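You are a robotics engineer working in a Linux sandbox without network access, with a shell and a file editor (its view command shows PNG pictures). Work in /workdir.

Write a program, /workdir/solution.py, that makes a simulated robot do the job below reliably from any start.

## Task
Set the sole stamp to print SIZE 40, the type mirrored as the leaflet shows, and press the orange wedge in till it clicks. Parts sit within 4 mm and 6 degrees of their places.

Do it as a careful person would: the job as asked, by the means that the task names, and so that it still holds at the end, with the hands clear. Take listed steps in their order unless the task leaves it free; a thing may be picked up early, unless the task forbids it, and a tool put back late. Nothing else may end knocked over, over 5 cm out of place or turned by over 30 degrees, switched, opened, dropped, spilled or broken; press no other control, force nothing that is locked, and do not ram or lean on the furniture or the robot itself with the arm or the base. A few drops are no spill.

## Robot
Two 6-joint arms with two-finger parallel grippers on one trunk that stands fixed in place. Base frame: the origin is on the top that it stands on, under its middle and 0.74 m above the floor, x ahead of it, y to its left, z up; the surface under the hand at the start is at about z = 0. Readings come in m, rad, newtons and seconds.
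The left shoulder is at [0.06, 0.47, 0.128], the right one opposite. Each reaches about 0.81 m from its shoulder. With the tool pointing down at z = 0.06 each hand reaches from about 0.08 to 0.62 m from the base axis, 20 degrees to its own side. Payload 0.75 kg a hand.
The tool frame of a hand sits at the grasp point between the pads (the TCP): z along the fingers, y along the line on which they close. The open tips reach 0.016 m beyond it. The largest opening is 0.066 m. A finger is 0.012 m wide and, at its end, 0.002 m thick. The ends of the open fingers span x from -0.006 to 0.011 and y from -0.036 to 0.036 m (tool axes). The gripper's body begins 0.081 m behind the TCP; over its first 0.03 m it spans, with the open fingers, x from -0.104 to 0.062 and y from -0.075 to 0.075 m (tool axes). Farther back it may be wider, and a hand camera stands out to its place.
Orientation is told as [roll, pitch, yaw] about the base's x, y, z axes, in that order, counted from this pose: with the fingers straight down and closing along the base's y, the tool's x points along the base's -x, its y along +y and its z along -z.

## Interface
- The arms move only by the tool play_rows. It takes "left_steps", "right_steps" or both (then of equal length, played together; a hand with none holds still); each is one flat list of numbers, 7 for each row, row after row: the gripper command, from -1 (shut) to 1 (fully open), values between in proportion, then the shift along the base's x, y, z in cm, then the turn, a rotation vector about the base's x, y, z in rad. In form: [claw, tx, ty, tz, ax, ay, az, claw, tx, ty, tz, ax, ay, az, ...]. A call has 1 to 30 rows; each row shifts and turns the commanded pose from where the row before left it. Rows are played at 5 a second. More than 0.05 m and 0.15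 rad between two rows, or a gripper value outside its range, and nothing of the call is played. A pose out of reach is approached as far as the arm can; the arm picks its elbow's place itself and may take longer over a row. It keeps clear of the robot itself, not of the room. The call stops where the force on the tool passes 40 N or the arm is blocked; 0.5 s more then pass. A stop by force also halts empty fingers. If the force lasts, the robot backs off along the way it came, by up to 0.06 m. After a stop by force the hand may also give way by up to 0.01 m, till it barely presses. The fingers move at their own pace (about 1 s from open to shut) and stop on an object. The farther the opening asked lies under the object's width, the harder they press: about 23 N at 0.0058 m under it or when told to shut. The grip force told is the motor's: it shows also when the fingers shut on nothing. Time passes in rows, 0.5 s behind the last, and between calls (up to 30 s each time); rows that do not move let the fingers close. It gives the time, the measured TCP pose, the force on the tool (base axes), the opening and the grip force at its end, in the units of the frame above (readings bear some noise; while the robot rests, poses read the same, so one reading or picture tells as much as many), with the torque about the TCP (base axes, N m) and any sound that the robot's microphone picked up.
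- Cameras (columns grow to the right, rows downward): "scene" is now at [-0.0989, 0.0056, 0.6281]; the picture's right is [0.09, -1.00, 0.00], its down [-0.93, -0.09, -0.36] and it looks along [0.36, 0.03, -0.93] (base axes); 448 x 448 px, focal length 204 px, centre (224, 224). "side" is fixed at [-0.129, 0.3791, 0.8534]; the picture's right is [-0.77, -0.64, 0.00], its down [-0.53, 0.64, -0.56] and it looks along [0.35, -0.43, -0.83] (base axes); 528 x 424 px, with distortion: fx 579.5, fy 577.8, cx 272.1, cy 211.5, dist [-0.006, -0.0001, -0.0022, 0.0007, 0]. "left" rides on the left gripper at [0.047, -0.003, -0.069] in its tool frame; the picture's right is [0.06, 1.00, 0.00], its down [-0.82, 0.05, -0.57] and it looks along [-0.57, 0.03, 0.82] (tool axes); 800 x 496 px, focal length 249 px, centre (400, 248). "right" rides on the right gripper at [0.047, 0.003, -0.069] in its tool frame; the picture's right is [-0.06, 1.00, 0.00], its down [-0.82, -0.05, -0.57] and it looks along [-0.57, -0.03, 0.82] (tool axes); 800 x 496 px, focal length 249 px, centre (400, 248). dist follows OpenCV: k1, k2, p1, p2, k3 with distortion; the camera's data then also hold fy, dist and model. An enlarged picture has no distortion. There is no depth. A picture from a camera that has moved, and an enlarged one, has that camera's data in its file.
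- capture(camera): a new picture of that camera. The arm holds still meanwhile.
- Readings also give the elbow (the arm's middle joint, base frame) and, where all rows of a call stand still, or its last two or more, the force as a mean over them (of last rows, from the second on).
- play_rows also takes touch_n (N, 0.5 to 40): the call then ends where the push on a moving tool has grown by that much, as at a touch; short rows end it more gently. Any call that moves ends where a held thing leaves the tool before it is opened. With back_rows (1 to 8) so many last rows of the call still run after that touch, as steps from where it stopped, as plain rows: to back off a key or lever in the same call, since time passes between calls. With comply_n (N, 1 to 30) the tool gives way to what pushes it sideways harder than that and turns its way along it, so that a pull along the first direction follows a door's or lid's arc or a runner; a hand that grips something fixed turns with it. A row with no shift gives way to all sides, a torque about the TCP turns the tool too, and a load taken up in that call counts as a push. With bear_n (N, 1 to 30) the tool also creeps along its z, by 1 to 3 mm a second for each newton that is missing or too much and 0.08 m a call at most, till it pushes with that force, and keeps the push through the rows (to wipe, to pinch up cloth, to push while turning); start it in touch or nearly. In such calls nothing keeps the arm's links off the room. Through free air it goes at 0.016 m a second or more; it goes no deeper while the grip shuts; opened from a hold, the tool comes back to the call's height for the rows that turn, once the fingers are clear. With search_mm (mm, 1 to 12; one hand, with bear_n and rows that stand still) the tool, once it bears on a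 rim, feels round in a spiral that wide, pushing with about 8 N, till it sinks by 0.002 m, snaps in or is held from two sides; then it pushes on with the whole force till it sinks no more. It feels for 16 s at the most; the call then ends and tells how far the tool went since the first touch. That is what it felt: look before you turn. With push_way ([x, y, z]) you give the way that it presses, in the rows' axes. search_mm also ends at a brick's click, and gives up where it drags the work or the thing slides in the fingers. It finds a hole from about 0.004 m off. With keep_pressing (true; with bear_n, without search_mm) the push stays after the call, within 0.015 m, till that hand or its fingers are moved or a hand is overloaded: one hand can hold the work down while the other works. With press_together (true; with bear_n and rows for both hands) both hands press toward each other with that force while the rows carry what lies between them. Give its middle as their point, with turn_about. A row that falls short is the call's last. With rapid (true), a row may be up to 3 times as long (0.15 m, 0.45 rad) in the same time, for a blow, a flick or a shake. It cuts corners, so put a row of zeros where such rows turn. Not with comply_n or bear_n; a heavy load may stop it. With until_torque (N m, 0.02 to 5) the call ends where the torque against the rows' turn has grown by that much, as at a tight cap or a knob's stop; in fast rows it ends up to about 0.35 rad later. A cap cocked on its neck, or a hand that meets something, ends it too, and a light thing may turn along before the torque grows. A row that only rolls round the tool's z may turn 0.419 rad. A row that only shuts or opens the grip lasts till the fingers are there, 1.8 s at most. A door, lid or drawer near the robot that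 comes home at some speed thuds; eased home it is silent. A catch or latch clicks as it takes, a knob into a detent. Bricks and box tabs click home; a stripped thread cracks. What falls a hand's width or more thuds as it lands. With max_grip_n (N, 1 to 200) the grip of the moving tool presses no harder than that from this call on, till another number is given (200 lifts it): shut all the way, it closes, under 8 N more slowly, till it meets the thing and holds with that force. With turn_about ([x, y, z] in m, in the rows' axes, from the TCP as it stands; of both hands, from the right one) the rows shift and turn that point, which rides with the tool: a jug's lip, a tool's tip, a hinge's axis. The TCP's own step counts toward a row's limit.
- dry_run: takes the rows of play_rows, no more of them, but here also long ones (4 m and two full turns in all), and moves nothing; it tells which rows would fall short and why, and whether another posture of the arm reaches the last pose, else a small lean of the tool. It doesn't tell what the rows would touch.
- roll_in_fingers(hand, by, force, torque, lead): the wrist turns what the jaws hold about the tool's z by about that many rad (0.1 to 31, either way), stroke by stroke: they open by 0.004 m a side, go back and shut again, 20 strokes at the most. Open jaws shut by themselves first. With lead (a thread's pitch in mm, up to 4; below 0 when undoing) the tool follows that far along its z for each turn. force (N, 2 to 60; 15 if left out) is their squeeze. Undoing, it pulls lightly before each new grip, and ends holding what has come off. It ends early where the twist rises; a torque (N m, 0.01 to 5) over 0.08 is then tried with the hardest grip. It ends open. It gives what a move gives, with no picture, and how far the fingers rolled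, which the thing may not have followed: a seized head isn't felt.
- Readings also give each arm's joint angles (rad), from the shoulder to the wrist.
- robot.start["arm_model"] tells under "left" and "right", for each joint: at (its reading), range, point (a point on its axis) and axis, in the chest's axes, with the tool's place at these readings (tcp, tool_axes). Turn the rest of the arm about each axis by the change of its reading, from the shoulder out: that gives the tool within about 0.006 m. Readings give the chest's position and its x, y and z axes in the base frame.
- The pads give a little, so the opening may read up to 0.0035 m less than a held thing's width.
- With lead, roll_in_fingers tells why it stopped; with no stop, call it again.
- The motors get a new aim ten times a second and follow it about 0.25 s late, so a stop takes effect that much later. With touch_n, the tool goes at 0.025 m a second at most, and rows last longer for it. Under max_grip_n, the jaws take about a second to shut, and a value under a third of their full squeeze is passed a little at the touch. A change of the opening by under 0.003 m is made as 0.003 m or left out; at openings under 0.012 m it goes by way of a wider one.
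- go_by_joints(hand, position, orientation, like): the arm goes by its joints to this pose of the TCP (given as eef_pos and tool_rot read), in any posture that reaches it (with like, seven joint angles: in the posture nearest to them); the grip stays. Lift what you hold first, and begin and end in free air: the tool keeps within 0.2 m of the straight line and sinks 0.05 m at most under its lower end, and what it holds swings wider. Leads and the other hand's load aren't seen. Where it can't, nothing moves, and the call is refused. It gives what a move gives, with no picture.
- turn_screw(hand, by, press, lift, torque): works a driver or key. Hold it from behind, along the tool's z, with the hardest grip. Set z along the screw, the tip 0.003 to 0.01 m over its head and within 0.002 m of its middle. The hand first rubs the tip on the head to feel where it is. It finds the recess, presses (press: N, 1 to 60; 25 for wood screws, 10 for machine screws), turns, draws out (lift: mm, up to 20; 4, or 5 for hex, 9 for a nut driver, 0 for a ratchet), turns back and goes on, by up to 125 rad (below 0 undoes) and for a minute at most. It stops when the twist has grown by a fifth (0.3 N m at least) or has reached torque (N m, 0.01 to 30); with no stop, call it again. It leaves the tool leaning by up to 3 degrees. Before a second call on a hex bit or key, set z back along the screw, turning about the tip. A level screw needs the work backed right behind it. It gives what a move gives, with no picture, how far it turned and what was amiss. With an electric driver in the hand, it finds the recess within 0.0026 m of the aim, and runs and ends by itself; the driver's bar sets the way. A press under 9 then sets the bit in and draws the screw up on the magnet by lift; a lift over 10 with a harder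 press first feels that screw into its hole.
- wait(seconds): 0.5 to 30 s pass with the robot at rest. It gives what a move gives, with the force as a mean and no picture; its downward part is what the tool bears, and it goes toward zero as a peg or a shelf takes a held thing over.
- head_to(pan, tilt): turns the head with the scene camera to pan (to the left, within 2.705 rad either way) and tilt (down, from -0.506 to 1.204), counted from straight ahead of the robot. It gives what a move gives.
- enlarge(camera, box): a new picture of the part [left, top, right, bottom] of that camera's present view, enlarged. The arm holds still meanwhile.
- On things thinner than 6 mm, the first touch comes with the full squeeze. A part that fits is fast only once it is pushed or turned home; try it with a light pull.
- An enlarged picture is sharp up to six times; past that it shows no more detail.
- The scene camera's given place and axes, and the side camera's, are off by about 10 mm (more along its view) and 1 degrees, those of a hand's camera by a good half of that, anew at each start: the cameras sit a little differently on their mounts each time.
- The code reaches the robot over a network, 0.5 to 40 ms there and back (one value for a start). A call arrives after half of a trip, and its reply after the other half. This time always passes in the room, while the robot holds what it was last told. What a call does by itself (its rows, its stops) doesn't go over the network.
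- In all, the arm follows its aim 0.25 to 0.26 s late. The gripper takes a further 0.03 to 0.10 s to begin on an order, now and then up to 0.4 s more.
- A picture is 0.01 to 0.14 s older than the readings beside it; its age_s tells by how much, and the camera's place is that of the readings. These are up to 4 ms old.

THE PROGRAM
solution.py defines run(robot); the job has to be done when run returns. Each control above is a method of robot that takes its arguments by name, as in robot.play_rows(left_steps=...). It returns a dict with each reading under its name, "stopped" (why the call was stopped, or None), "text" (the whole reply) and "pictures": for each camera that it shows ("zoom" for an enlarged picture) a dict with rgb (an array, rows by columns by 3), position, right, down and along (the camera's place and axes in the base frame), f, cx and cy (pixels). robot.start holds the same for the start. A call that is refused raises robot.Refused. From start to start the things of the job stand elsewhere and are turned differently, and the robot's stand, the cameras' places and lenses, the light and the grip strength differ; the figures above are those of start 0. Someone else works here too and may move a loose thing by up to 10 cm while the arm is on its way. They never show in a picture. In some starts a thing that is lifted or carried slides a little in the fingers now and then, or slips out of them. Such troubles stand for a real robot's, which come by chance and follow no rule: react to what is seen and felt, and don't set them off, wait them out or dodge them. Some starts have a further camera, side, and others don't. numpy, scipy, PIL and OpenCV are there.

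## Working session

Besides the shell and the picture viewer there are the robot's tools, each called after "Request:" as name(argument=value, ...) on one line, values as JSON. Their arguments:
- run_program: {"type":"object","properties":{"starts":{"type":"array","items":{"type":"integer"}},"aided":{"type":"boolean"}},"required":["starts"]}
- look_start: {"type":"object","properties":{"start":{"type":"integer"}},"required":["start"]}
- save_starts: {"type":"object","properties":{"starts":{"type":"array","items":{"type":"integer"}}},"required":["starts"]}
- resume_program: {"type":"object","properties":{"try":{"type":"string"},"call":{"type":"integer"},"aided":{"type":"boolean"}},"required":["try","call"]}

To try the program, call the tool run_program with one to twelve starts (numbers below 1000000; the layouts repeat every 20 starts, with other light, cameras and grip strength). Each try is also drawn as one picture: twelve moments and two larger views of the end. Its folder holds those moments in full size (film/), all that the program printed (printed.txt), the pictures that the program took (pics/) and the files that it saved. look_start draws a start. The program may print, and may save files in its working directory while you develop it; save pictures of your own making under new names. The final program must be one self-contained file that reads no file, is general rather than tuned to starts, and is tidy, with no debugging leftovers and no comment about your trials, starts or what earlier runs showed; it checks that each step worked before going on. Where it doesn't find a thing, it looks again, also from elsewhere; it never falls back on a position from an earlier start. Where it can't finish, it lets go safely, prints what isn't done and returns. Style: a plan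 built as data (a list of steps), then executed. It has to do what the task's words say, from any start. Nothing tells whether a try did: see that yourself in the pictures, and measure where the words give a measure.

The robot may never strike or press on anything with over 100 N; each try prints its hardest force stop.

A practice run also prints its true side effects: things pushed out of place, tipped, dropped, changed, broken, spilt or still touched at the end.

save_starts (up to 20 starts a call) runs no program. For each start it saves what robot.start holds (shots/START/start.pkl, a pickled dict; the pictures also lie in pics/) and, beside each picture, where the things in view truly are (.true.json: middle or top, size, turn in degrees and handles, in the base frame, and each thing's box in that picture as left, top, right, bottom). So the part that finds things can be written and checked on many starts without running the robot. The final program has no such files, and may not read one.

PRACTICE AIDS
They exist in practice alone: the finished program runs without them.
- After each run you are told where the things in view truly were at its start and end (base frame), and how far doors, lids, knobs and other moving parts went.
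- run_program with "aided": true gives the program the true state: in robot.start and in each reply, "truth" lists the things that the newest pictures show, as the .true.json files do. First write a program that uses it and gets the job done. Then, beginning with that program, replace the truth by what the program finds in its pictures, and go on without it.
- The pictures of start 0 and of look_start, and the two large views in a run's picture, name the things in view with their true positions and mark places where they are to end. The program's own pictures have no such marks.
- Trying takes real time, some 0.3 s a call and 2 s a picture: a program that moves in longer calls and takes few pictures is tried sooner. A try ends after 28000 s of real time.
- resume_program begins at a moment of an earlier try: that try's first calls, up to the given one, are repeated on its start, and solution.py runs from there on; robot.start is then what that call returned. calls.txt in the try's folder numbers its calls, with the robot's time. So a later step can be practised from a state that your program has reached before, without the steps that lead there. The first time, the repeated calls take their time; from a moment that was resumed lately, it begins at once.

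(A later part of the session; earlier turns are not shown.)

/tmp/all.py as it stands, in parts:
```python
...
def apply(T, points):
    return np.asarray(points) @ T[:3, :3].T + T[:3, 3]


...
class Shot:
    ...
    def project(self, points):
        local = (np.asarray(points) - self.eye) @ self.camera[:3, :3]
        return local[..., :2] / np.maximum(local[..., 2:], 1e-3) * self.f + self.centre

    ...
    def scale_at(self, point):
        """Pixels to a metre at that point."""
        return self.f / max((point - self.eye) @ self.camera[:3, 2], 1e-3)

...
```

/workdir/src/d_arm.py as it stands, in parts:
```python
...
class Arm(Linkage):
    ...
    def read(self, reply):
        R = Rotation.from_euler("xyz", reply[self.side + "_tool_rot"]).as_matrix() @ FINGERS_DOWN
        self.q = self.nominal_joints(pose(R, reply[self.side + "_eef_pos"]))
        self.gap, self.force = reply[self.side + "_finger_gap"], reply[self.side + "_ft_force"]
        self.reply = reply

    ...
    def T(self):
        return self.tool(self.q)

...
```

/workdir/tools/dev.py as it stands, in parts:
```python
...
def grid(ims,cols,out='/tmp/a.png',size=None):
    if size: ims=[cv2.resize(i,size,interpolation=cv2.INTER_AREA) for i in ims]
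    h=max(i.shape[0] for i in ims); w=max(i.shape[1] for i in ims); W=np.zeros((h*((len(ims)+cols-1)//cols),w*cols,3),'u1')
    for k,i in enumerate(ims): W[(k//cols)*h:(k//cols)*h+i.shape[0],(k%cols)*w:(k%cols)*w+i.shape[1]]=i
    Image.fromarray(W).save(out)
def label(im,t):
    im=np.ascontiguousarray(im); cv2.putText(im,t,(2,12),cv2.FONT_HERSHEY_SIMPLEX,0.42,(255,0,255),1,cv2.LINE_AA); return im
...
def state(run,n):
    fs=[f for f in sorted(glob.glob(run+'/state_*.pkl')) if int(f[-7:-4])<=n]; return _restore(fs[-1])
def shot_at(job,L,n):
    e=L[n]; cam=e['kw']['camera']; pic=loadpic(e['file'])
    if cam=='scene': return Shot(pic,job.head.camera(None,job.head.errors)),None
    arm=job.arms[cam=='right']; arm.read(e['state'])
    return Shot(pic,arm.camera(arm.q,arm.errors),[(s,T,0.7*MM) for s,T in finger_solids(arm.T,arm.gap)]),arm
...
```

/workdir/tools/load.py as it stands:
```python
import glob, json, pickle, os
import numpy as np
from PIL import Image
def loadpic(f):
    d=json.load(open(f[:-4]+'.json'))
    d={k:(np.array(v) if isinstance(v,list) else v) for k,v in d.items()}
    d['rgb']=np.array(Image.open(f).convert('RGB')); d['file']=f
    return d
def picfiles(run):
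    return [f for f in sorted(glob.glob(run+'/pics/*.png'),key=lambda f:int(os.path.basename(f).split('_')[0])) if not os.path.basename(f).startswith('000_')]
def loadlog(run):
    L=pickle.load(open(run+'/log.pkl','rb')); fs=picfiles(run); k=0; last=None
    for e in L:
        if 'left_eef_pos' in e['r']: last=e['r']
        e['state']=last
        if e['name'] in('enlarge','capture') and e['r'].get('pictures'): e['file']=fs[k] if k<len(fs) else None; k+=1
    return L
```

Request:
run_program(starts=[100,101,102,103,104,105,106,107,108,109,110,111])

```text
start 100: the program ran to its end; ended at 652 s after 254 calls; force stops 0; side effects: none; picture: runs/033_start100/film.png
truly, at the start (base frame, m): type holder middle [0.247, 0.02, 0.014], turned -174.0 degrees; letter z type middle [0.318, -0.286, 0.021], turned -66.0 degrees; letter s type middle [0.232, -0.171, 0.021], turned -140.0 degrees; letter e type middle [0.269, -0.257, 0.021], turned -38.0 degrees; letter i type middle [0.273, -0.115, 0.006], turned -82.0 degrees; figure four type middle [0.272, 0.352, 0.013], turned -26.0 degrees; figure nought type middle [0.317, 0.337, 0.008], turned 158.0 degrees; type spacer middle [0.238, 0.239, 0.02], turned -95.0 degrees; lock wedge middle [0.313, 0.163, 0.016], turned -11.0 degrees; figure seven type middle [0.277, 0.22, 0.021], turned -90.0 degrees; stamp leaflet middle [0.499, 0.051, 0.133], turned -81.0 degrees; figure board middle [0.235, 0.22, 0.004], turned -90.0 degrees; letter r type middle [0.277, -0.22, 0.021], turned -90.0 degrees; figure three type middle [0.205, 0.274, 0.021], turned -90.0 degrees; letter l type middle [0.205, -0.22, 0.021], turned -90.0 degrees; letter board middle [0.235, -0.22, 0.004], turned -90.0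 degrees
truly, at the end (base frame, m): type holder middle [0.247, 0.02, 0.014], turned -174.0 degrees; letter z type middle [0.24, 0.035, 0.029], turned 6.0 degrees; letter s type middle [0.212, 0.032, 0.029], turned 6.0 degrees; letter e type middle [0.255, 0.036, 0.029], turned -174.0 degrees; letter i type middle [0.226, 0.034, 0.029], turned 6.0 degrees; figure four type middle [0.282, 0.039, 0.029], turned -174.0 degrees; figure nought type middle [0.299, 0.04, 0.029], turned -174.0 degrees; type spacer middle [0.267, 0.038, 0.028], turned 6.0 degrees; lock wedge middle [0.194, 0.03, 0.033], turned 5.0 degrees; figure three type middle [0.205, 0.274, 0.021], turned -90.0 degrees; figure seven type middle [0.277, 0.22, 0.021], turned -90.0 degrees; letter l type middle [0.205, -0.22, 0.021], turned -90.0 degrees; letter r type middle [0.277, -0.22, 0.021], turned -90.0 degrees; figure board middle [0.235, 0.22, 0.004], turned -90.0 degrees; letter board middle [0.235, -0.22, 0.004], turned -90.0 degrees; folded blue t-shirt middle [0.205, 0.788, 0.037], turned -89.0 degrees
Done: the type is set and the wedge has clicked in.
cpu 92

start 101: the program ran to its end; ended at 760 s after 303 calls; force stops 0; side effects: none; picture: runs/033_start101/film.png
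truly, at the start (base frame, m): type holder middle [0.268, 0.001, 0.014], turned -96.0 degrees; letter z type middle [0.2, -0.1, 0.011], turned 171.0 degrees; letter s type middle [0.16, -0.26, 0.021], turned 177.0 degrees; letter e type middle [0.219, -0.179, 0.021], turned 87.0 degrees; letter i type middle [0.325, -0.342, 0.011], turned 10.0 degrees; figure four type middle [0.198, 0.337, 0.013], turned 10.0 degrees; figure nought type middle [0.302, 0.168, 0.021], turned -45.0 degrees; type spacer middle [0.245, 0.288, 0.02], turned -89.0 degrees; lock wedge middle [0.142, 0.226, 0.014], turned -180.0 degrees; stamp leaflet middle [0.471, -0.075, 0.133], turned -89.0 degrees; figure seven type middle [0.277, 0.22, 0.021], turned -90.0 degrees; letter r type middle [0.277, -0.22, 0.021], turned -90.0 degrees; figure board middle [0.235, 0.22, 0.004], turned -90.0 degrees; letter l type middle [0.205, -0.22, 0.021], turned -90.0 degrees; letter board middle [0.235, -0.22, 0.004], turned -90.0 degrees; figure three type middle [0.205, 0.274, 0.021], turned -90.0 degrees
truly, at the end (base frame, m): type holder middle [0.268, 0.001, 0.014], turned -96.0 degrees; letter z type middle [0.252, -0.003, 0.029], turned -96.0 degrees; letter s type middle [0.249, -0.031, 0.029], turned 84.0 degrees; letter e type middle [0.254, 0.012, 0.029], turned -96.0 degrees; letter i type middle [0.251, -0.017, 0.029], turned 84.0 degrees; figure four type middle [0.256, 0.039, 0.029], turned -96.0 degrees; figure nought type middle [0.258, 0.055, 0.029], turned 84.0 degrees; type spacer middle [0.255, 0.024, 0.028], turned -96.0 degrees; lock wedge middle [0.247, -0.049, 0.033], turned -96.0 degrees; figure three type middle [0.205, 0.274, 0.021], turned -90.0 degrees; letter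 l type middle [0.205, -0.22, 0.021], turned -90.0 degrees; letter r type middle [0.277, -0.22, 0.021], turned -90.0 degrees; figure seven type middle [0.277, 0.22, 0.021], turned -90.0 degrees; letter board middle [0.235, -0.22, 0.004], turned -90.0 degrees; figure board middle [0.235, 0.22, 0.004], turned -90.0 degrees; folded blue t-shirt middle [0.204, 0.788, 0.037], turned -89.0 degrees
Trouble: the right arm stopped: stopped in row 9 (right hand): the held thing left the tool; the commanded pose is now the measured one
Done: the type is set and the wedge has clicked in.
cpu 105

start 102: the program ran to its end; ended at 592 s after 244 calls; force stops 0; side effects: none; picture: runs/033_start102/film.png
truly, at the start (base frame, m): type holder middle [0.184, 0.0, 0.014], turned 90.0 degrees; letter z type middle [0.134, -0.285, 0.009], turned -68.0 degrees; letter s type middle [0.169, -0.227, 0.021], turned 0.0 degrees; letter e type middle [0.228, -0.278, 0.021], turned -115.0 degrees; letter i type middle [0.225, -0.149, 0.021], turned -71.0 degrees; figure four type middle [0.247, 0.309, 0.021], turned -116.0 degrees; figure nought type middle [0.298, 0.251, 0.021], turned 38.0 degrees; type spacer middle [0.16, 0.263, 0.02], turned 131.0 degrees; lock wedge middle [0.173, 0.131, 0.016], turned -94.0 degrees; stamp leaflet middle [0.465, 0.101, 0.133], turned -87.0 degrees; letter r type middle [0.277, -0.22, 0.021], turned -90.0 degrees; figure seven type middle [0.277, 0.22, 0.021], turned -90.0 degrees; letter l type middle [0.205, -0.22, 0.021], turned -90.0 degrees; letter board middle [0.235, -0.22, 0.004], turned -90.0 degrees; figure board middle [0.235, 0.22, 0.004], turned -90.0 degrees; figure three type middle [0.205, 0.274, 0.021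], turned -90.0 degrees
truly, at the end (base frame, m): type holder middle [0.184, 0.0, 0.014], turned 90.0 degrees; letter z type middle [0.199, 0.006, 0.029], turned -90.0 degrees; letter s type middle [0.199, 0.034, 0.029], turned 90.0 degrees; letter e type middle [0.199, -0.01, 0.029], turned 90.0 degrees; letter i type middle [0.199, 0.02, 0.029], turned -90.0 degrees; figure four type middle [0.199, -0.036, 0.029], turned 90.0 degrees; figure nought type middle [0.199, -0.053, 0.029], turned 90.0 degrees; type spacer middle [0.199, -0.022, 0.028], turned 90.0 degrees; lock wedge middle [0.199, 0.052, 0.033], turned -89.0 degrees; figure three type middle [0.205, 0.274, 0.021], turned -90.0 degrees; letter l type middle [0.205, -0.22, 0.021], turned -90.0 degrees; figure seven type middle [0.277, 0.22, 0.021], turned -90.0 degrees; letter r type middle [0.277, -0.22, 0.021], turned -90.0 degrees; figure board middle [0.235, 0.22, 0.004], turned -90.0 degrees; letter board middle [0.235, -0.22, 0.004], turned -90.0 degrees; folded blue t-shirt middle [0.205, 0.788, 0.037], turned -89.0 degrees
Trouble: the 0 is not where it was
Done: the type is set and the wedge has clicked in.
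cpu 91

start 103: the program ran to its end; ended at 844 s after 340 calls; force stops 0; side effects: none; picture: runs/033_start103/film.png
truly, at the start (base frame, m): type holder middle [0.194, 0.082, 0.014], turned 177.0 degrees; letter z type middle [0.165, -0.181, 0.021], turned -159.0 degrees; letter s type middle [0.344, -0.13, 0.008], turned -35.0 degrees; letter e type middle [0.177, -0.108, 0.021], turned -110.0 degrees; letter i type middle [0.161, -0.225, 0.021], turned 131.0 degrees; figure four type middle [0.191, 0.406, 0.013], turned -178.0 degrees; figure nought type middle [0.34, 0.212, 0.008], turned -52.0 degrees; type spacer middle [0.234, 0.275, 0.02], turned 178.0 degrees; lock wedge middle [0.314, 0.356, 0.011], turned 7.0 degrees; letter r type middle [0.277, -0.17, 0.021], turned -90.0 degrees; letter l type middle [0.205, -0.17, 0.021], turned -90.0 degrees; letter board middle [0.235, -0.17, 0.004], turned -90.0 degrees; figure seven type middle [0.267, 0.273, 0.021], turned -83.0 degrees; stamp leaflet middle [0.484, 0.133, 0.133], turned -91.0 degrees; figure board middle [0.225, 0.268, 0.004], turned -83.0 degrees; figure three type middle [0.189, 0.318, 0.021], turned -83.0 degrees
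truly, at the end (base frame, m): type holder middle [0.194, 0.082, 0.014], turned 177.0 degrees; letter z type middle [0.189, 0.097, 0.029], turned -3.0 degrees; letter s type middle [0.161, 0.098, 0.029], turned -2.0 degrees; letter e type middle [0.204, 0.096, 0.029], turned 177.0 degrees; letter i type middle [0.175, 0.098, 0.029], turned 178.0 degrees; figure four type middle [0.231, 0.095, 0.029], turned 177.0 degrees; figure nought type middle [0.248, 0.094, 0.029], turned -3.0 degrees; type spacer middle [0.216, 0.095, 0.028], turned -3.0 degrees; lock wedge middle [0.143, 0.099, 0.033], turned 177.0 degrees; figure three type middle [0.189, 0.318, 0.021], turned -83.0 degrees; figure seven type middle [0.267, 0.273, 0.021], turned -83.0 degrees; figure board middle [0.225, 0.268, 0.004], turned -83.0 degrees; letter l type middle [0.205, -0.17, 0.021], turned -90.0 degrees; letter r type middle [0.277, -0.17, 0.021], turned -90.0 degrees; letter board middle [0.235, -0.17, 0.004], turned -90.0 degrees; stamp leaflet middle [0.484, 0.133, 0.133], turned -91.0 degrees
Trouble: the right arm stopped: stopped in row 8 (right hand): the held thing left the tool; the commanded pose is now the measured one
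Trouble: the right arm stopped: stopped in row 7 (right hand): the held thing left the tool; the commanded pose is now the measured one
Done: the type is set and the wedge has clicked in.
cpu 119

start 104: the program ran to its end; ended at 707 s after 321 calls; force stops 0; side effects: none; picture: runs/033_start104/film.png
truly, at the start (base frame, m): type holder middle [0.317, -0.004, 0.014], turned 122.0 degrees; letter z type middle [0.452, -0.222, 0.009], turned 61.0 degrees; letter s type middle [0.416, -0.153, 0.021], turned -64.0 degrees; letter e type middle [0.302, -0.331, 0.007], turned -170.0 degrees; letter i type middle [0.286, -0.142, 0.021], turned -130.0 degrees; figure four type middle [0.305, 0.22, 0.021], turned -90.0 degrees; figure nought type middle [0.264, 0.21, 0.021], turned 61.0 degrees; type spacer middle [0.375, 0.34, 0.012], turned -44.0 degrees; lock wedge middle [0.238, 0.255, 0.012], turned -180.0 degrees; figure seven type middle [0.377, 0.22, 0.021], turned -90.0 degrees; figure board middle [0.335, 0.22, 0.004], turned -90.0 degrees; figure three type middle [0.305, 0.274, 0.021], turned -90.0 degrees; letter r type middle [0.377, -0.22, 0.021], turned -90.0 degrees; letter l type middle [0.305, -0.22, 0.021], turned -90.0 degrees; letter board middle [0.335, -0.22, 0.004], turned -90.0 degrees; stamp leaflet middle [0.591, 0.059, 0.133], turned -79.0 degrees
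truly, at the end (base frame, m): type holder middle [0.317, -0.004, 0.014], turned 122.0 degrees; letter z type middle [0.327, 0.009, 0.029], turned -58.0 degrees; letter s type middle [0.312, 0.032, 0.029], turned -57.0 degrees; letter e type middle [0.334, -0.005, 0.029], turned 122.0 degrees; letter i type middle [0.319, 0.021, 0.029], turned -57.0 degrees; figure four type middle [0.349, -0.027, 0.029], turned 122.0 degrees; figure nought type middle [0.358, -0.042, 0.029], turned 122.0 degrees; type spacer middle [0.341, -0.015, 0.028], turned -58.0 degrees; lock wedge middle [0.303, 0.048, 0.033], turned -58.0 degrees; figure three type middle [0.305, 0.274, 0.021], turned -90.0 degrees; letter l type middle [0.305, -0.22, 0.021], turned -90.0 degrees; figure board middle [0.335, 0.22, 0.004], turned -90.0 degrees; figure seven type middle [0.377, 0.22, 0.021], turned -90.0 degrees; letter board middle [0.335, -0.22, 0.004], turned -90.0 degrees; letter r type middle [0.377, -0.22, 0.021], turned -90.0 degrees; folded blue t-shirt middle [0.304, 0.788, 0.037], turned -89.0 degrees
Trouble: the Z is not where it was
Trouble: the right arm stopped: stopped in row 10 (right hand): the held thing left the tool; the commanded pose is now the measured one
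Done: the type is set and the wedge has clicked in.
cpu 94

start 105: the program ran to its end; ended at 663 s after 275 calls; force stops 0; side effects: none; picture: runs/033_start105/film.png
truly, at the start (base frame, m): type holder middle [0.237, 0.006, 0.014], turned 151.0 degrees; letter z type middle [0.228, -0.187, 0.021], turned -95.0 degrees; letter s type middle [0.279, -0.297, 0.021], turned 172.0 degrees; letter e type middle [0.319, -0.201, 0.021], turned 80.0 degrees; letter i type middle [0.159, -0.18, 0.021], turned 123.0 degrees; figure four type middle [0.262, 0.348, 0.013], turned 169.0 degrees; figure nought type middle [0.307, 0.277, 0.021], turned -51.0 degrees; type spacer middle [0.17, 0.334, 0.005], turned 124.0 degrees; lock wedge middle [0.151, 0.217, 0.016], turned -152.0 degrees; stamp leaflet middle [0.476, 0.106, 0.133], turned -85.0 degrees; figure seven type middle [0.277, 0.22, 0.021], turned -90.0 degrees; figure board middle [0.235, 0.22, 0.004], turned -90.0 degrees; figure three type middle [0.205, 0.274, 0.021], turned -90.0 degrees; letter r type middle [0.277, -0.22, 0.021], turned -90.0 degrees; letter l type middle [0.205, -0.22, 0.021], turned -90.0 degrees; letter board middle [0.235, -0.22, 0.004], turned -90.0 degrees
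truly, at the end (base frame, m): type holder middle [0.237, 0.006, 0.014], turned 151.0 degrees; letter z type middle [0.239, 0.022, 0.029], turned -29.0 degrees; letter s type middle [0.214, 0.035, 0.029], turned -27.0 degrees; letter e type middle [0.252, 0.014, 0.029], turned 151.0 degrees; letter i type middle [0.226, 0.028, 0.029], turned 152.0 degrees; figure four type middle [0.276, 0.001, 0.029], turned 151.0 degrees; figure nought type middle [0.29, -0.007, 0.029], turned -29.0 degrees; type spacer middle [0.263, 0.008, 0.028], turned 151.0 degrees; lock wedge middle [0.199, 0.044, 0.033], turned -29.0 degrees; figure three type middle [0.205, 0.274, 0.021], turned -90.0 degrees; letter l type middle [0.205, -0.22, 0.021], turned -90.0 degrees; figure seven type middle [0.277, 0.22, 0.021], turned -90.0 degrees; letter r type middle [0.277, -0.22, 0.021], turned -90.0 degrees; letter board middle [0.235, -0.22, 0.004], turned -90.0 degrees; figure board middle [0.235, 0.22, 0.004], turned -90.0 degrees; folded blue t-shirt middle [0.204, 0.788, 0.037], turned -89.0 degrees
Trouble: the left arm stopped: stopped in row 7 (left hand): the held thing left the tool; the commanded pose is now the measured one
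Done: the type is set and the wedge has clicked in.
cpu 99

start 106: the program ran to its end; ended at 608 s after 261 calls; force stops 0; side effects: none; picture: runs/033_start106/film.png
truly, at the start (base frame, m): type holder middle [0.288, 0.008, 0.014], turned 84.0 degrees; letter z type middle [0.224, -0.147, 0.009], turned 2.0 degrees; letter s type middle [0.419, -0.254, 0.021], turned 34.0 degrees; letter e type middle [0.402, -0.3, 0.021], turned 148.0 degrees; letter i type middle [0.341, -0.164, 0.021], turned -93.0 degrees; figure four type middle [0.357, 0.336, 0.01], turned 144.0 degrees; figure nought type middle [0.417, 0.214, 0.021], turned 142.0 degrees; type spacer middle [0.369, 0.356, 0.012], turned 100.0 degrees; lock wedge middle [0.27, 0.205, 0.016], turned 177.0 degrees; letter l type middle [0.305, -0.22, 0.021], turned -90.0 degrees; figure seven type middle [0.377, 0.22, 0.021], turned -90.0 degrees; letter r type middle [0.377, -0.22, 0.021], turned -90.0 degrees; figure board middle [0.335, 0.22, 0.004], turned -90.0 degrees; letter board middle [0.335, -0.22, 0.004], turned -90.0 degrees; figure three type middle [0.305, 0.274, 0.021], turned -90.0 degrees; stamp leaflet middle [0.609, 0.026, 0.133], turned -88.0 degrees
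truly, at the end (base frame, m): type holder middle [0.288, 0.008, 0.014], turned 84.0 degrees; letter z type middle [0.304, 0.013, 0.029], turned 84.0 degrees; letter s type middle [0.306, 0.04, 0.029], turned -96.0 degrees; letter e type middle [0.302, -0.003, 0.029], turned 84.0 degrees; letter i type middle [0.305, 0.027, 0.029], turned -96.0 degrees; figure four type middle [0.3, -0.029, 0.029], turned 84.0 degrees; figure nought type middle [0.298, -0.046, 0.029], turned -96.0 degrees; type spacer middle [0.301, -0.015, 0.028], turned 84.0 degrees; lock wedge middle [0.308, 0.058, 0.033], turned -96.0 degrees; figure three type middle [0.305, 0.274, 0.021], turned -90.0 degrees; letter l type middle [0.305, -0.22, 0.021], turned -90.0 degrees; figure board middle [0.335, 0.22, 0.004], turned -90.0 degrees; figure seven type middle [0.377, 0.22, 0.021], turned -90.0 degrees; letter board middle [0.335, -0.22, 0.004], turned -90.0 degrees; letter r type middle [0.377, -0.22, 0.021], turned -90.0 degrees; folded blue t-shirt middle [0.305, 0.788, 0.037], turned -89.0 degrees
Done: the type is set and the wedge has clicked in.
cpu 82

start 107: the program ran to its end; ended at 1049 s after 481 calls; force stops 0; side effects: st e is still touched; picture: runs/033_start107/film.png
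truly, at the start (base frame, m): type holder middle [0.334, 0.092, 0.014], turned 178.0 degrees; letter z type middle [0.273, -0.21, 0.021], turned 1.0 degrees; letter s type middle [0.447, -0.18, 0.008], turned -27.0 degrees; letter e type middle [0.258, -0.251, 0.021], turned -101.0 degrees; letter i type middle [0.381, -0.048, 0.006], turned -3.0 degrees; figure four type middle [0.262, 0.338, 0.021], turned 13.0 degrees; figure nought type middle [0.29, 0.199, 0.021], turned -22.0 degrees; type spacer middle [0.374, 0.391, 0.012], turned 13.0 degrees; lock wedge middle [0.335, 0.208, 0.016], turned 146.0 degrees; letter l type middle [0.305, -0.17, 0.021], turned -90.0 degrees; letter r type middle [0.377, -0.17, 0.021], turned -90.0 degrees; letter board middle [0.335, -0.17, 0.004], turned -90.0 degrees; figure seven type middle [0.377, 0.27, 0.021], turned -90.0 degrees; figure board middle [0.335, 0.27, 0.004], turned -90.0 degrees; figure three type middle [0.305, 0.324, 0.021], turned -90.0 degrees; stamp leaflet middle [0.602, 0.039, 0.133], turned -93.0 degrees
truly, at the end (base frame, m): type holder middle [0.334, 0.092, 0.014], turned 178.0 degrees; letter z type middle [0.273, -0.21, 0.021], turned 1.0 degrees; letter s type middle [0.447, -0.18, 0.008], turned -27.0 degrees; letter e type middle [0.343, 0.106, 0.075], turned 178.0 degrees; letter i type middle [0.381, -0.048, 0.006], turned -3.0 degrees; figure four type middle [0.37, 0.106, 0.029], turned 178.0 degrees; figure nought type middle [0.387, 0.105, 0.029], turned -2.0 degrees; type spacer middle [0.341, 0.107, 0.021], turned -164.0 degrees; lock wedge middle [0.335, 0.208, 0.016], turned 140.0 degrees; figure seven type middle [0.377, 0.27, 0.021], turned -90.0 degrees; figure board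 middle [0.335, 0.27, 0.004], turned -90.0 degrees; figure three type middle [0.305, 0.324, 0.021], turned -90.0 degrees; stamp leaflet middle [0.602, 0.039, 0.133], turned -93.0 degrees; letter l type middle [0.305, -0.17, 0.021], turned -90.0 degrees; letter r type middle [0.377, -0.17, 0.021], turned -90.0 degrees; letter board middle [0.335, -0.17, 0.004], turned -90.0 degrees
Trouble: the E does not enter the slot
Trouble: the E does not enter the slot
Trouble: the E does not enter the slot
Trouble: the E does not enter the slot
Trouble: the E does not enter the slot
Trouble: the E does not enter the slot
Trouble: the E does not enter the slot
Trouble: the E does not enter the slot
Trouble: the E does not enter the slot
Traceback (most recent call last):
  File "solution.py", line 2458, in run
    try: _run(robot)
         ~~~~^^^^^^^
  File "solution.py", line 2335, in run
    if not attempt(job, step.act):
           ~~~~~~~^^^^^^^^^^^^^^^
  File "solution.py", line 2454, in attempt
    if _NT[0]>=_LIMIT[0]: raise RuntimeError('too many troubles')
                          ^^^^^^^^^^^^^^^^^^^^^^^^^^^^^^^^^^^^^^^
RuntimeError: too many troubles

cpu 142

start 108: the program ran to its end; ended at 786 s after 341 calls; force stops 0; side effects: none; picture: runs/033_start108/film.png
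truly, at the start (base frame, m): type holder middle [0.361, 0.042, 0.014], turned 109.0 degrees; letter z type middle [0.414, -0.163, 0.021], turned 179.0 degrees; letter s type middle [0.33, -0.093, 0.021], turned 59.0 degrees; letter e type middle [0.257, -0.259, 0.021], turned -92.0 degrees; letter i type middle [0.346, -0.217, 0.021], turned 58.0 degrees; figure four type middle [0.305, 0.27, 0.021], turned -90.0 degrees; figure nought type middle [0.218, 0.287, 0.011], turned 86.0 degrees; type spacer middle [0.361, 0.395, 0.012], turned -77.0 degrees; lock wedge middle [0.331, 0.214, 0.016], turned -139.0 degrees; letter l type middle [0.305, -0.17, 0.021], turned -90.0 degrees; letter r type middle [0.377, -0.17, 0.021], turned -90.0 degrees; letter board middle [0.335, -0.17, 0.004], turned -90.0 degrees; figure seven type middle [0.377, 0.27, 0.021], turned -90.0 degrees; figure three type middle [0.305, 0.324, 0.021], turned -90.0 degrees; figure board middle [0.335, 0.27, 0.004], turned -90.0 degrees; stamp leaflet middle [0.601, 0.088, 0.133], turned -90.0 degrees
truly, at the end (base frame, m): type holder middle [0.361, 0.042, 0.014], turned 109.0 degrees; letter z type middle [0.374, 0.053, 0.029], turned 109.0 degrees; letter s type middle [0.365, 0.079, 0.029], turned 109.0 degrees; letter e type middle [0.378, 0.038, 0.029], turned 109.0 degrees; letter i type middle [0.369, 0.066, 0.029], turned 109.0 degrees; figure four type middle [0.387, 0.013, 0.029], turned 109.0 degrees; figure nought type middle [0.393, -0.003, 0.029], turned -71.0 degrees; type spacer middle [0.383, 0.027, 0.028], turned -71.0 degrees; lock wedge middle [0.359, 0.097, 0.033], turned -72.0 degrees; figure three type middle [0.305, 0.324, 0.021], turned -90.0 degrees; figure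 board middle [0.335, 0.27, 0.004], turned -90.0 degrees; figure seven type middle [0.377, 0.27, 0.021], turned -90.0 degrees; letter l type middle [0.305, -0.17, 0.021], turned -90.0 degrees; letter board middle [0.335, -0.17, 0.004], turned -90.0 degrees; letter r type middle [0.377, -0.17, 0.021], turned -90.0 degrees
Trouble: the Z has slid too far in the fingers
Trouble: the right arm stopped: stopped in row 10 (right hand): the held thing left the tool; the commanded pose is now the measured one
Done: the type is set and the wedge has clicked in.
cpu 102

start 109: the program ran to its end; ended at 858 s after 354 calls; force stops 0; side effects: none; picture: runs/033_start109/film.png
truly, at the start (base frame, m): type holder middle [0.351, -0.049, 0.014], turned -172.0 degrees; letter z type middle [0.319, -0.387, 0.009], turned -10.0 degrees; letter s type middle [0.407, -0.329, 0.021], turned -53.0 degrees; letter e type middle [0.447, -0.272, 0.007], turned 171.0 degrees; letter i type middle [0.364, -0.184, 0.021], turned 171.0 degrees; figure four type middle [0.303, 0.293, 0.01], turned 20.0 degrees; figure nought type middle [0.388, 0.052, 0.011], turned -166.0 degrees; type spacer middle [0.33, 0.298, 0.012], turned -39.0 degrees; lock wedge middle [0.266, 0.131, 0.016], turned -85.0 degrees; figure seven type middle [0.377, 0.17, 0.021], turned -90.0 degrees; figure board middle [0.335, 0.17, 0.004], turned -90.0 degrees; figure three type middle [0.305, 0.224, 0.021], turned -90.0 degrees; letter l type middle [0.305, -0.27, 0.021], turned -90.0 degrees; stamp leaflet middle [0.588, 0.018, 0.133], turned -84.0 degrees; letter r type middle [0.377, -0.27, 0.021], turned -90.0 degrees; letter board middle [0.335, -0.27, 0.004], turned -90.0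 degrees
truly, at the end (base frame, m): type holder middle [0.351, -0.049, 0.014], turned -172.0 degrees; letter z type middle [0.343, -0.034, 0.029], turned 8.0 degrees; letter s type middle [0.314, -0.039, 0.029], turned -173.0 degrees; letter e type middle [0.358, -0.032, 0.029], turned -172.0 degrees; letter i type middle [0.329, -0.036, 0.029], turned 8.0 degrees; figure four type middle [0.384, -0.029, 0.029], turned -172.0 degrees; figure nought type middle [0.401, -0.027, 0.029], turned -172.0 degrees; type spacer middle [0.37, -0.031, 0.028], turned -172.0 degrees; lock wedge middle [0.297, -0.041, 0.033], turned 8.0 degrees; letter l type middle [0.305, -0.27, 0.021], turned -90.0 degrees; letter board middle [0.335, -0.27, 0.004], turned -90.0 degrees; letter r type middle [0.377, -0.27, 0.021], turned -90.0 degrees; figure three type middle [0.305, 0.224, 0.021], turned -90.0 degrees; figure board middle [0.335, 0.17, 0.004], turned -90.0 degrees; figure seven type middle [0.377, 0.17, 0.021], turned -90.0 degrees; folded blue t-shirt middle [0.305, 0.738, 0.037], turned -89.0 degrees
Trouble: the left arm stopped: stopped in row 9 (left hand): the held thing left the tool; the commanded pose is now the measured one
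Trouble: the Z has slid too far in the fingers
Trouble: the right arm stopped: stopped in row 6 (right hand): the held thing left the tool; the commanded pose is now the measured one
Done: the type is set and the wedge has clicked in.
cpu 115

start 110: the program ran to its end; ended at 683 s after 274 calls; force stops 0; side effects: none; picture: runs/033_start110/film.png
truly, at the start (base frame, m): type holder middle [0.264, 0.0, 0.014], turned -83.0 degrees; letter z type middle [0.225, -0.337, 0.009], turned 43.0 degrees; letter s type middle [0.228, -0.262, 0.021], turned -108.0 degrees; letter e type middle [0.118, -0.197, 0.007], turned -7.0 degrees; letter i type middle [0.187, -0.098, 0.006], turned -83.0 degrees; figure four type middle [0.254, 0.346, 0.013], turned -133.0 degrees; figure nought type middle [0.306, 0.298, 0.021], turned 88.0 degrees; type spacer middle [0.263, 0.298, 0.02], turned 68.0 degrees; lock wedge middle [0.165, 0.135, 0.016], turned -38.0 degrees; stamp leaflet middle [0.469, -0.016, 0.133], turned -88.0 degrees; figure seven type middle [0.277, 0.22, 0.021], turned -90.0 degrees; letter r type middle [0.277, -0.22, 0.021], turned -90.0 degrees; figure board middle [0.235, 0.22, 0.004], turned -90.0 degrees; letter l type middle [0.205, -0.22, 0.021], turned -90.0 degrees; letter board middle [0.235, -0.22, 0.004], turned -90.0 degrees; figure three type middle [0.205, 0.274, 0.021], turned -90.0 degrees
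truly, at the end (base frame, m): type holder middle [0.264, 0.0, 0.014], turned -83.0 degrees; letter z type middle [0.25, -0.008, 0.029], turned -83.0 degrees; letter s type middle [0.253, -0.035, 0.029], turned 97.0 degrees; letter e type middle [0.248, 0.008, 0.029], turned -83.0 degrees; letter i type middle [0.252, -0.022, 0.029], turned -83.0 degrees; figure four type middle [0.244, 0.034, 0.029], turned -83.0 degrees; figure nought type middle [0.242, 0.051, 0.029], turned -83.0 degrees; type spacer middle [0.246, 0.019, 0.028], turned -83.0 degrees; lock wedge middle [0.255, -0.053, 0.033], turned 97.0 degrees; figure three type middle [0.205, 0.274, 0.021], turned -90.0 degrees; letter l type middle [0.205, -0.22, 0.021], turned -90.0 degrees; letter r type middle [0.277, -0.22, 0.021], turned -90.0 degrees; figure seven type middle [0.277, 0.22, 0.021], turned -90.0 degrees; letter board middle [0.235, -0.22, 0.004], turned -90.0 degrees; figure board middle [0.235, 0.22, 0.004], turned -90.0 degrees; folded blue t-shirt middle [0.204, 0.788, 0.037], turned -89.0 degrees
Done: the type is set and the wedge has clicked in.
cpu 95

start 111: the program ran to its end; ended at 776 s after 331 calls; force stops 0; side effects: none; picture: runs/033_start111/film.png
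truly, at the start (base frame, m): type holder middle [0.21, -0.039, 0.014], turned 65.0 degrees; letter z type middle [0.192, -0.152, 0.011], turned -9.0 degrees; letter s type middle [0.316, -0.3, 0.021], turned 124.0 degrees; letter e type middle [0.217, -0.375, 0.011], turned -82.0 degrees; letter i type middle [0.118, -0.254, 0.011], turned 84.0 degrees; figure four type middle [0.211, 0.284, 0.011], turned -177.0 degrees; figure nought type middle [0.171, 0.168, 0.021], turned -70.0 degrees; type spacer middle [0.23, 0.189, 0.02], turned 95.0 degrees; lock wedge middle [0.332, 0.069, 0.011], turned -34.0 degrees; stamp leaflet middle [0.468, -0.058, 0.133], turned -93.0 degrees; figure seven type middle [0.277, 0.17, 0.021], turned -90.0 degrees; letter r type middle [0.277, -0.27, 0.021], turned -90.0 degrees; figure board middle [0.235, 0.17, 0.004], turned -90.0 degrees; letter l type middle [0.205, -0.27, 0.021], turned -90.0 degrees; letter board middle [0.235, -0.27, 0.004], turned -90.0 degrees; figure three type middle [0.205, 0.224, 0.021], turned -90.0 degrees
truly, at the end (base frame, m): type holder middle [0.21, -0.039, 0.014], turned 65.0 degrees; letter z type middle [0.226, -0.04, 0.029], turned 65.0 degrees; letter s type middle [0.238, -0.015, 0.029], turned 65.0 degrees; letter e type middle [0.22, -0.054, 0.029], turned 65.0 degrees; letter i type middle [0.232, -0.027, 0.029], turned -115.0 degrees; figure four type middle [0.208, -0.078, 0.029], turned 65.0 degrees; figure nought type middle [0.202, -0.093, 0.029], turned -115.0 degrees; type spacer middle [0.215, -0.065, 0.028], turned 65.0 degrees; lock wedge middle [0.246, 0.002, 0.033], turned -115.0 degrees; letter l type middle [0.205, -0.27, 0.021], turned -90.0 degrees; letter r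 type middle [0.277, -0.27, 0.021], turned -90.0 degrees; letter board middle [0.235, -0.27, 0.004], turned -90.0 degrees; figure three type middle [0.205, 0.224, 0.021], turned -90.0 degrees; figure seven type middle [0.277, 0.17, 0.021], turned -90.0 degrees; figure board middle [0.235, 0.17, 0.004], turned -90.0 degrees; folded blue t-shirt middle [0.204, 0.738, 0.037], turned -89.0 degrees
Done: the type is set and the wedge has clicked in.
cpu 118
```

```bash
cd /workdir; grep -n "PLAN spacer" runs/033_start107/trace.txt; awk '/PLAN spacer/{f=1} f' runs/033_start107/trace.txt | cut -c1-260 | head -90
```

```text
72:[84] PLAN spacer left slot pitch 0 tip [3.  0.  3.5] open 36 cost 0.6
[84] PLAN spacer left slot pitch 0 tip [3.  0.  3.5] open 36 cost 0.6
[87] examined spacer [378.4 390.9  11.5] up[0 0 1] lean0.0 hd11.6 spacer:z+1=0.96 spacer:y+1=0.55 spacer:y-1=0.51 moved [ -0.    0.6  -0.    0.    0.  -10.5]  
[88]   settled [ 0.5  0.7 -1.5 -0.1  3.2  6.2]
[89]   contact glide miss [-0.6 -0.2 -0.8  1.   1.9  4.5] F [0.5 0.3 2.9]
[89]   settled [-0.6 -0.2 -0.8  1.   1.9  4.5]
[90]   gap 20.9 asked 0 force 27.0
[94]   load [ -0.3  -0.1   0.3   1.2  12.5 -10. ] gap 20.9  score 0.88
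[94]   holder moved [ 0.1  0.2  0.3 -0.2  3.  -1.3]
[95]   settled [ 0.7  0.5  0.5  0.2 -5.3  0.9]
[96]   load [-0.7  0.4  1.4  7.   9.2 -1.2] gap 20.9  score 0.92
[96]   holder moved [ 0.1  0.1 -0.  -1.9  1.4  0.9]
[96]   settled [ -0.2  -0.1  -0.9   8.7 -16.1   1.1]
[97]   contact glide miss [-0.2 -0.3  0.4 -5.4 -2.1 -6.6] F [ 1.1 -0.9  1.7]
[97]   settled [-0.2 -0.3  0.4 -5.4 -2.1 -6.6]
[98]   contact glide miss [-3.6 -0.6 -0.2 -1.   6.6  0.7] F [-7.5  6.7 -0.5]
[99]   gap 31.9 asked 32 force 0.0
[101]   holder moved [-0.1 -0.3  0.1  2.5 -1.7  0.5]
[101]   kept spacer moved [  3.7   0.8   0.   -1.7  -1.9 -11.4]  inholder [-2.1 -0.9 -0.5] up[0 0 1] lean0.1 hd-0.7
[101]   kept 4 moved [ 0.  -0.1  0.1 -0.4 -2.7  2. ]  inholder [0.6 0.2 1.1] up[0 0 1] lean0.1 hd-0.0
[101]   kept 0 moved [ 0.2  0.6  0.1 -0.4 -2.7 -4.7]  inholder [ 0.5 -0.5  1.1] up[0 0 1] lean0.1 hd-0.3
[101] PLAN E right down [ 224. -120.   13.] up[0 0 1] lean0.0 hd-101.6 pitch 0 tip [0. 0. 3.] open 28 cost 0.0
[106] examined E [ 257.5 -250.2   21. ] up[0 0 1] lean0.0 hd-101.1 E:z+1=0.71 L:z+1=0.15 E:z+1=0.02 moved [ 1.5 -0.  -0.   0.   0.   9.3]  
[106]   kept Z moved [ 1.1  0.2  0.   0.   0.  12.5]  
[107]   settled [ 0.1  0.6 -0.4  0.1 -3.1  7.1]
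[108]   contact glide miss [ 1.4 -1.2 -0.2 -2.9  3.9 -7.3] F [ 0.8 -0.6  3.2]
[109]   settled [ 0.2  0.2  0.6 -2.7  0.8 -0.3]
[110]   gap 13.0 asked 0 force 27.5
[113]   load [-0.3  0.   1.5  1.   7.6  0.8] gap 13.0  score 0.69
[114]   settled [ 1.6  1.   1.4  2.5 -7.3 -0.9]
[115]   contact glide miss [-0.2  1.8  1.1  1.1  3.   1.4] F [-0.1 -0.2  7.2]
[116]   gap 28.1 asked 28 force 0.1
[117] PLAN E left slot pitch 20 tip [4. 0. 3.] open 36 cost 2.8
[122] examined E [ 224.8 -118.5   13. ] up[0 0 1] lean0.0 hd-101.7 E:z+1=0.79 L:z+1=0.17 E:z+1=0.15 moved [ 1.  -0.3  0.   0.   0.  -1. ]  
[125]   settled [-0.2 -0.1  0.4  0.2  1.1  1.1]
[126]   contact glide miss [-1.3  1.2 -0.7  0.4  1.2 -4.9] F [-0.2 -1.2  2.4]
[128]   settled [ 0.4  0.4  0.4  2.2  0.9 -0.5]
[129]   gap 21.2 asked 0 force 27.1
[132]   load [-0.1  0.1  0.9  3.7 13.1 -7.1] gap 21.2  score 0.64
[132]   holder moved [-0.7 -0.1 -0.2  4.  -0.4  0.8]
[133]   settled [ 0.9  0.3  0.3 -3.6 -6.9 -0.4]
[134]   load [-0.1  0.1  0.2 -2.3 -0.7  2.1] gap 21.2  score 0.62
[134]   holder moved [ 0.2  0.3 -0.2 -5.   0.6  0.3]
[134]   settled [ 0.5 -0.2  0.4 -1.5 -6.6 -1.8]
[135]   contact glide miss [ 0.8 -0.6  7.6 -6.2 -7.3 -2.9] F [0.7 0.7 9.4]
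[137]   load [ 0.  -0.  -0.1  0.7  1.4 -0.7] gap 21.2  score 0.64
[137]   holder moved [-0.2 -0.5  0.1  2.1  0.1 -1.3]
[138]   settled [ 0.4  0.7  2.  -2.6 -6.1 -1.9]
[139]   load [-0.   0.1  0.1 -5.3 -0.6 -1.1] gap 21.2  score 0.65
[139]   holder moved [ 0.3  0.5  0.  -4.3 -0.3 -0.7]
[139]   settled [-0.  -0.   1.9 -2.8 -5.   1.8]
[140]   contact glide miss [ 0.8 -0.5  7.3 -4.9 -7.7  0.4] F [ 3.3 -1.3 13.5]
[142]   load [ 0.  -0.1 -0.1  4.9  0.7  0.1] gap 21.2  score 0.63
[142]   holder moved [-0.7 -0.5  0.1  3.1 -0.3 -0. ]
[143]   settled [ 1.6  0.5  1.8 -3.4 -8.6  0.5]
[144]   load [-0.   0.1  0.1 -5.6 -0.1 -0.2] gap 21.2  score 0.64
[144]   holder moved [ 0.9  0.5  0.1 -5.9  0.9  1. ]
[144]   settled [ 0.5 -0.1  1.6 -2.6 -9.2  1.7]
[145]   contact glide miss [ 0.3 -0.6  7.1 -4.2 -1.9  0.7] F [-0.4  0.4 10.1]
[147]   load [ 0.  -0.1 -0.1  5.1  0.4  0.8] gap 21.2  score 0.64
[147]   holder moved [-0.6 -0.2 -0.3  2.5 -0.2  1.1]
[148]   settled [ 0.1 -0.2  1.3 -0.5 -0.7  5.2]
[149]   load [-0.   0.1  0.1 -4.2 -1.7 -0.6] gap 21.2  score 0.65
[149]   holder moved [-0.  -0.1  0.2 -2.8 -0.3 -0.4]
[149]   settled [ 0.1 -0.3  1.  -1.4  1.5  7.7]
[150]   contact glide miss [ 0.4 -0.1  7.3 -3.2 -0.2  0.4] F [ 3.2 -1.  13.6]
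[151] TROUBLE the E does not enter the slot
[151] LETGO ('E', 0.0212)
[152]   gap 21.2 asked 0 force 27.2
[154]   contact glide miss [ 0.2  0.4  0.7  0.9  3.6 -3. ] F [-0.3 -1.7  2.7]
[155]   gap 36.0 asked 36 force 0.0
[160]   survey E [ 222.3 -116.2   13. ] up[0 0 1] lean0.0 hd-102.3 E:z+1=0.78 L:z+1=0.65 S:z+1=0.38 True 
[160] PLAN E left slot pitch 20 tip [6. 0. 3.] open 36 cost 3.2
[163] examined E [ 223.5 -117.1   13. ] up[0 0 1] lean0.0 hd-101.6 E:z+1=0.88 L:z+1=0.36 E:z+1=0.01 moved [ 1.3 -0.9 -0.   0.   0.  12.3]  
[164]   settled [ 0.1  0.9 -0.6  3.   3.6 -2. ]
[165]   contact glide miss [ 0.3  0.7  0.3  0.4  1.4 -2.7] F [ 1.2 -1.   2.5]
[165]   settled [ 0.3  0.7  0.3  0.4  1.4 -2.7]
[166]   gap 21.2 asked 0 force 26.6
[169]   load [-0.9  0.2  0.7  1.5  4.4 -3.1] gap 21.2  score 0.76
[169]   holder moved [0.2 0.3 0.5 4.6 0.9 0.2]
[170]   settled [ 0.2  0.   0.5 -5.5 -1.2 -2.4]
[171]   load [ 0.   0.   0.  -1.9  1.6 -0.6] gap 21.2  score 0.76
[171]   holder moved [ 0.2  0.1 -0.4  2.4  1.4 -0.3]
[171]   settled [-0.  -0.1  1.  -5.8 -1.  -2.2]
[172]   contact glide miss [ 0.4 -0.1  6.4 -6.1 -2.9 -1.3] F [ 3.3 -0.8 11.4]
[174]   load [-0.  -0.  -0.   2.  -0.6  0.6] gap 21.2  score 0.77
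[174]   holder moved [-0.4 -0.   0.3  2.4 -0.6 -0.8]
[175]   settled [ 0.2 -0.1  1.4 -2.4 -5.2 -0.4]
[176]   load [-0.   0.   0.   0.5  0.4  0.4] gap 21.2  score 0.76
[176]   holder moved [ 0.5  0.1 -0.3  0.1  0.9  0.2]
[176]   settled [-0.3 -0.2  1.6 -3.1 -5.6 -0.8]
```

```bash
cd /workdir && cat > /tmp/t.py <<'E'
exec(open('/workdir/tools/dev.py').read())
run='runs/033_start107'; L=loadlog(run); ims=[]
for n in (94,96,101,132,134,137):
    job=state(run,n-1); shot,arm=shot_at(job,L,n); w=job.world
    c=shot.project(apply(w.holder.T,(-0.02,0,0))); h=0.06*shot.scale_at(w.holder.T[:3,3])
    im=np.clip(shot.rgb,0,255).astype('u1')
    M=np.array([[250/h,0,250-250/h*c[0]],[0,250/h,190-250/h*c[1]]])
    ims.append(label(cv2.warpAffine(im,M,(500,380),flags=cv2.INTER_CUBIC),f'{n}'))
grid(ims,3)
E
python3 /tmp/t.py
```

```text
(no output)
```

View /tmp/a.png

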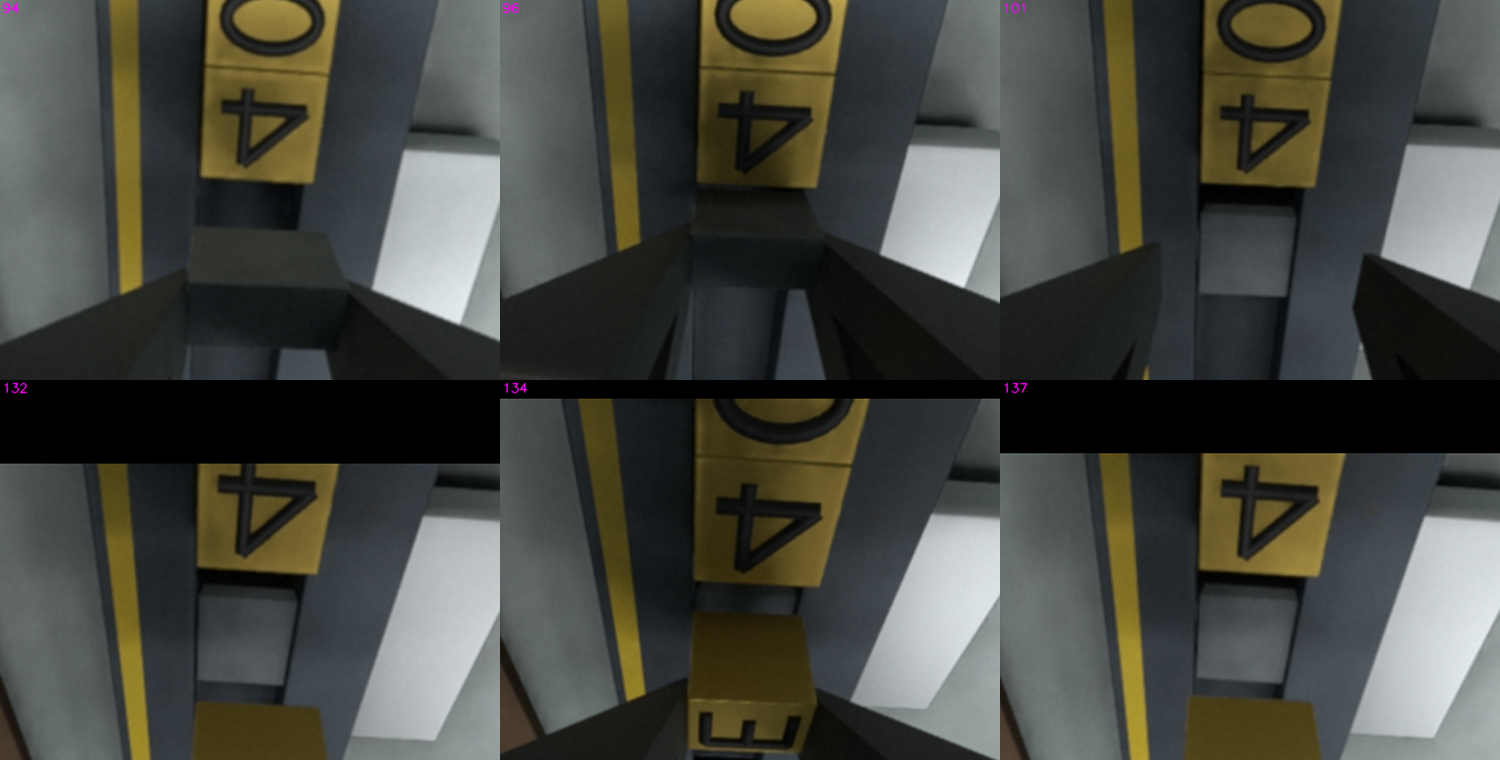

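```bash
cd /workdir && cat > /tmp/t.py <<'E'
exec(open('/workdir/tools/dev.py').read())
L=loadlog('runs/033_start107')
for n in range(95,102):
    e=L[n]; r=e['r']
    if e['name']=='play_rows':
        rows=np.array(e['kw']['left_steps']).reshape(-1,7)
        print(n,len(rows),'g%.3f'%rows[0,0],rows[:,1:4].sum(axis=0)*10,'at',np.array(r['left_eef_pos'])*1000,r['left_tool_rot'],r['left_ft_force'],r['left_finger_gap'],r['clock'])
    else: print(n,e['kw'])
pickle.dump([L[n]['kw'] for n in range(97,102)],open('/tmp/kw.pk','wb'))
print([L[n]['kw'] for n in range(98,101)])
E
python3 /tmp/t.py; sed -n 95,105p runs/033_start107/calls.txt | cut -c1-150
```

```text
95 6 g-1.000 [ -0.87   4.48 -33.29] at [346.  111.3  63.7] [0.008, -0.05, 3.14] [0.6, -1.1, 1.8] 0.0209 271.4
96 {'camera': 'left', 'box': [166.97120644370312, 49.315597975235164, 666.9712064437031, 359.31559797523516]}
97 6 g-1.000 [  0.6    0.13 -14.04] at [346.3 111.3  49.7] [0.023, -0.063, 3.133] [1.1, -0.9, 1.7] 0.0209 273.5
98 5 g-1.000 [ 8.82 -3.04  4.05] at [349.6 110.6  49.2] [0.019, -0.072, 3.14] [-7.5, 6.7, -0.5] 0.0209 275.1
99 2 g-0.030 [0. 0. 0.] at [352.3 110.6  50.4] [0.021, -0.068, -3.142] [-5.4, 6.4, 0.0] 0.0319 276.2
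100 7 g-0.030 [-2.21 -2.08 46.28] at [351.3 111.1  84.6] [0.023, -0.071, 3.136] [0.5, -1.8, -3.9] 0.0319 278.2
101 {'camera': 'left', 'box': [189.88877215287323, 36.32567981498164, 634.3332165973177, 311.8812353705372]}
[{'left_steps': [-1.0, 0.3895658328221696, -0.27772961904427296, 0.4167504117244758, -0.010553559362970187, -0.008427717253695706, 0.0010881245231243613, -1.0, 0.1640789102269613, -0.008625825702937573, -0.0038556055512006804, 0.0009160065036311645, 0.0009326906502658687, 0.0023555446831945194, -1.0, 0.16406342532845897, -0.008715054710743686, -0.0038259339184110175, 0.0009119653663364621, 0.0009336953227919643, 0.002339140284978283, -1.0, 0.16404933039387282, -0.008803338124711846, -0.003796369750305728, 0.0009079525659037939, 0.0009346733649457696, 0.0023227942805355895, -1.0, 0.0, 0.0, 0.0, -4.560646693063237e-24, -1.0113242495026965e-23, 1.185398930129345e-24]}, {'left_steps': [-0.030303030303030276, 0.0, 0.0, 0.0, 0.0, 0.0, 0.0, -0.030303030303030276, 0.0, 0.0, 0.0, 0.0, 0.0, 0.0]}, {'left_steps': [-0.030303030303030276, -0.12967712874430437, -0.25567284319286954, 1.6979726530045065, -0.018571459215778772, -0.012845366219022285, -0.006713392923575869, -0.030303030303030276, -0.01872131586538317, 0.009178742733022272, 0.5859215528155381, -0.0003091600525529995, 0.00025346553816397803, -0.001116831127145034, -0.030303030303030276, -0.018499208237349185, 0.009369541035725293, 0.5859782576534356, -0.00029926432677098314, 0.00024229299689873757, -0.0011325408456894722, -0.030303030303030276, -0.018269705702433914, 0.009569014663958486, 0.5860348178249597, -0.0002889866402350005, 0.0002307076016945761, -0.0011481028627586794, -0.030303030303030276, -0.018032748554641653, 0.009776986316327452, 0.5860912076004365, -0.00027833020809778095, 0.00021871115090968393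, -0.0011635259339212404, -0.030303030303030276, -0.017788255208572856, 0.009993290107235264, 0.5861474129121247, 0.00012358198885235937, 0.0007278456725968894, 0.007806439928755132, -0.030303030303030276, 0.0, 0.0, 0.0, 1.6956530915414308e-23, -1.2448951614503725e-23, -1.783740358410975e-23]}]
95 271.4 s play_rows
96 271.4 s enlarge
97 273.5 s play_rows
98 275.1 s play_rows
99 276.2 s play_rows
100 278.2 s play_rows
101 278.2 s enlarge
102 286.1 s play_rows
103 290.6 s play_rows
104 297.4 s play_rows
105 301.1 s play_rows
```

```bash
cd /workdir && cat > exp/top.py <<'E'
import numpy as np
MODE=0
def run(robot):
    def look(t):
        r=robot.enlarge(camera='left',box=[190,36,634,312])
        print(t,[(np.round(x['centre'],4),x['tilt']) for x in r.get('truth') or [] if x['name'] in('type spacer','figure four type')])
    def play(rows):
        r=robot.play_rows(left_steps=rows); print('  at',r['left_eef_pos'],r['left_ft_force'],r['left_finger_gap'])
    look('held')
    if MODE==1:
        play([-1,-0.3,0.2,0,0,0,0]+[-1,-0.2,0.1,0,0,0,0]+[-1,0,0,0,0,0,0]); look('relaxed')
    play([-0.03,0,0,0,0,0,0]*2)
    look('opened')
    play([-0.03,-0.13,-0.25,1.7,-0.018,-0.013,-0.007]+[-0.03,0,0,0.6,0,0,0]*5)
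    look('lifted')
E
cp exp/top.py solution.py
```

```text
(no output)
```

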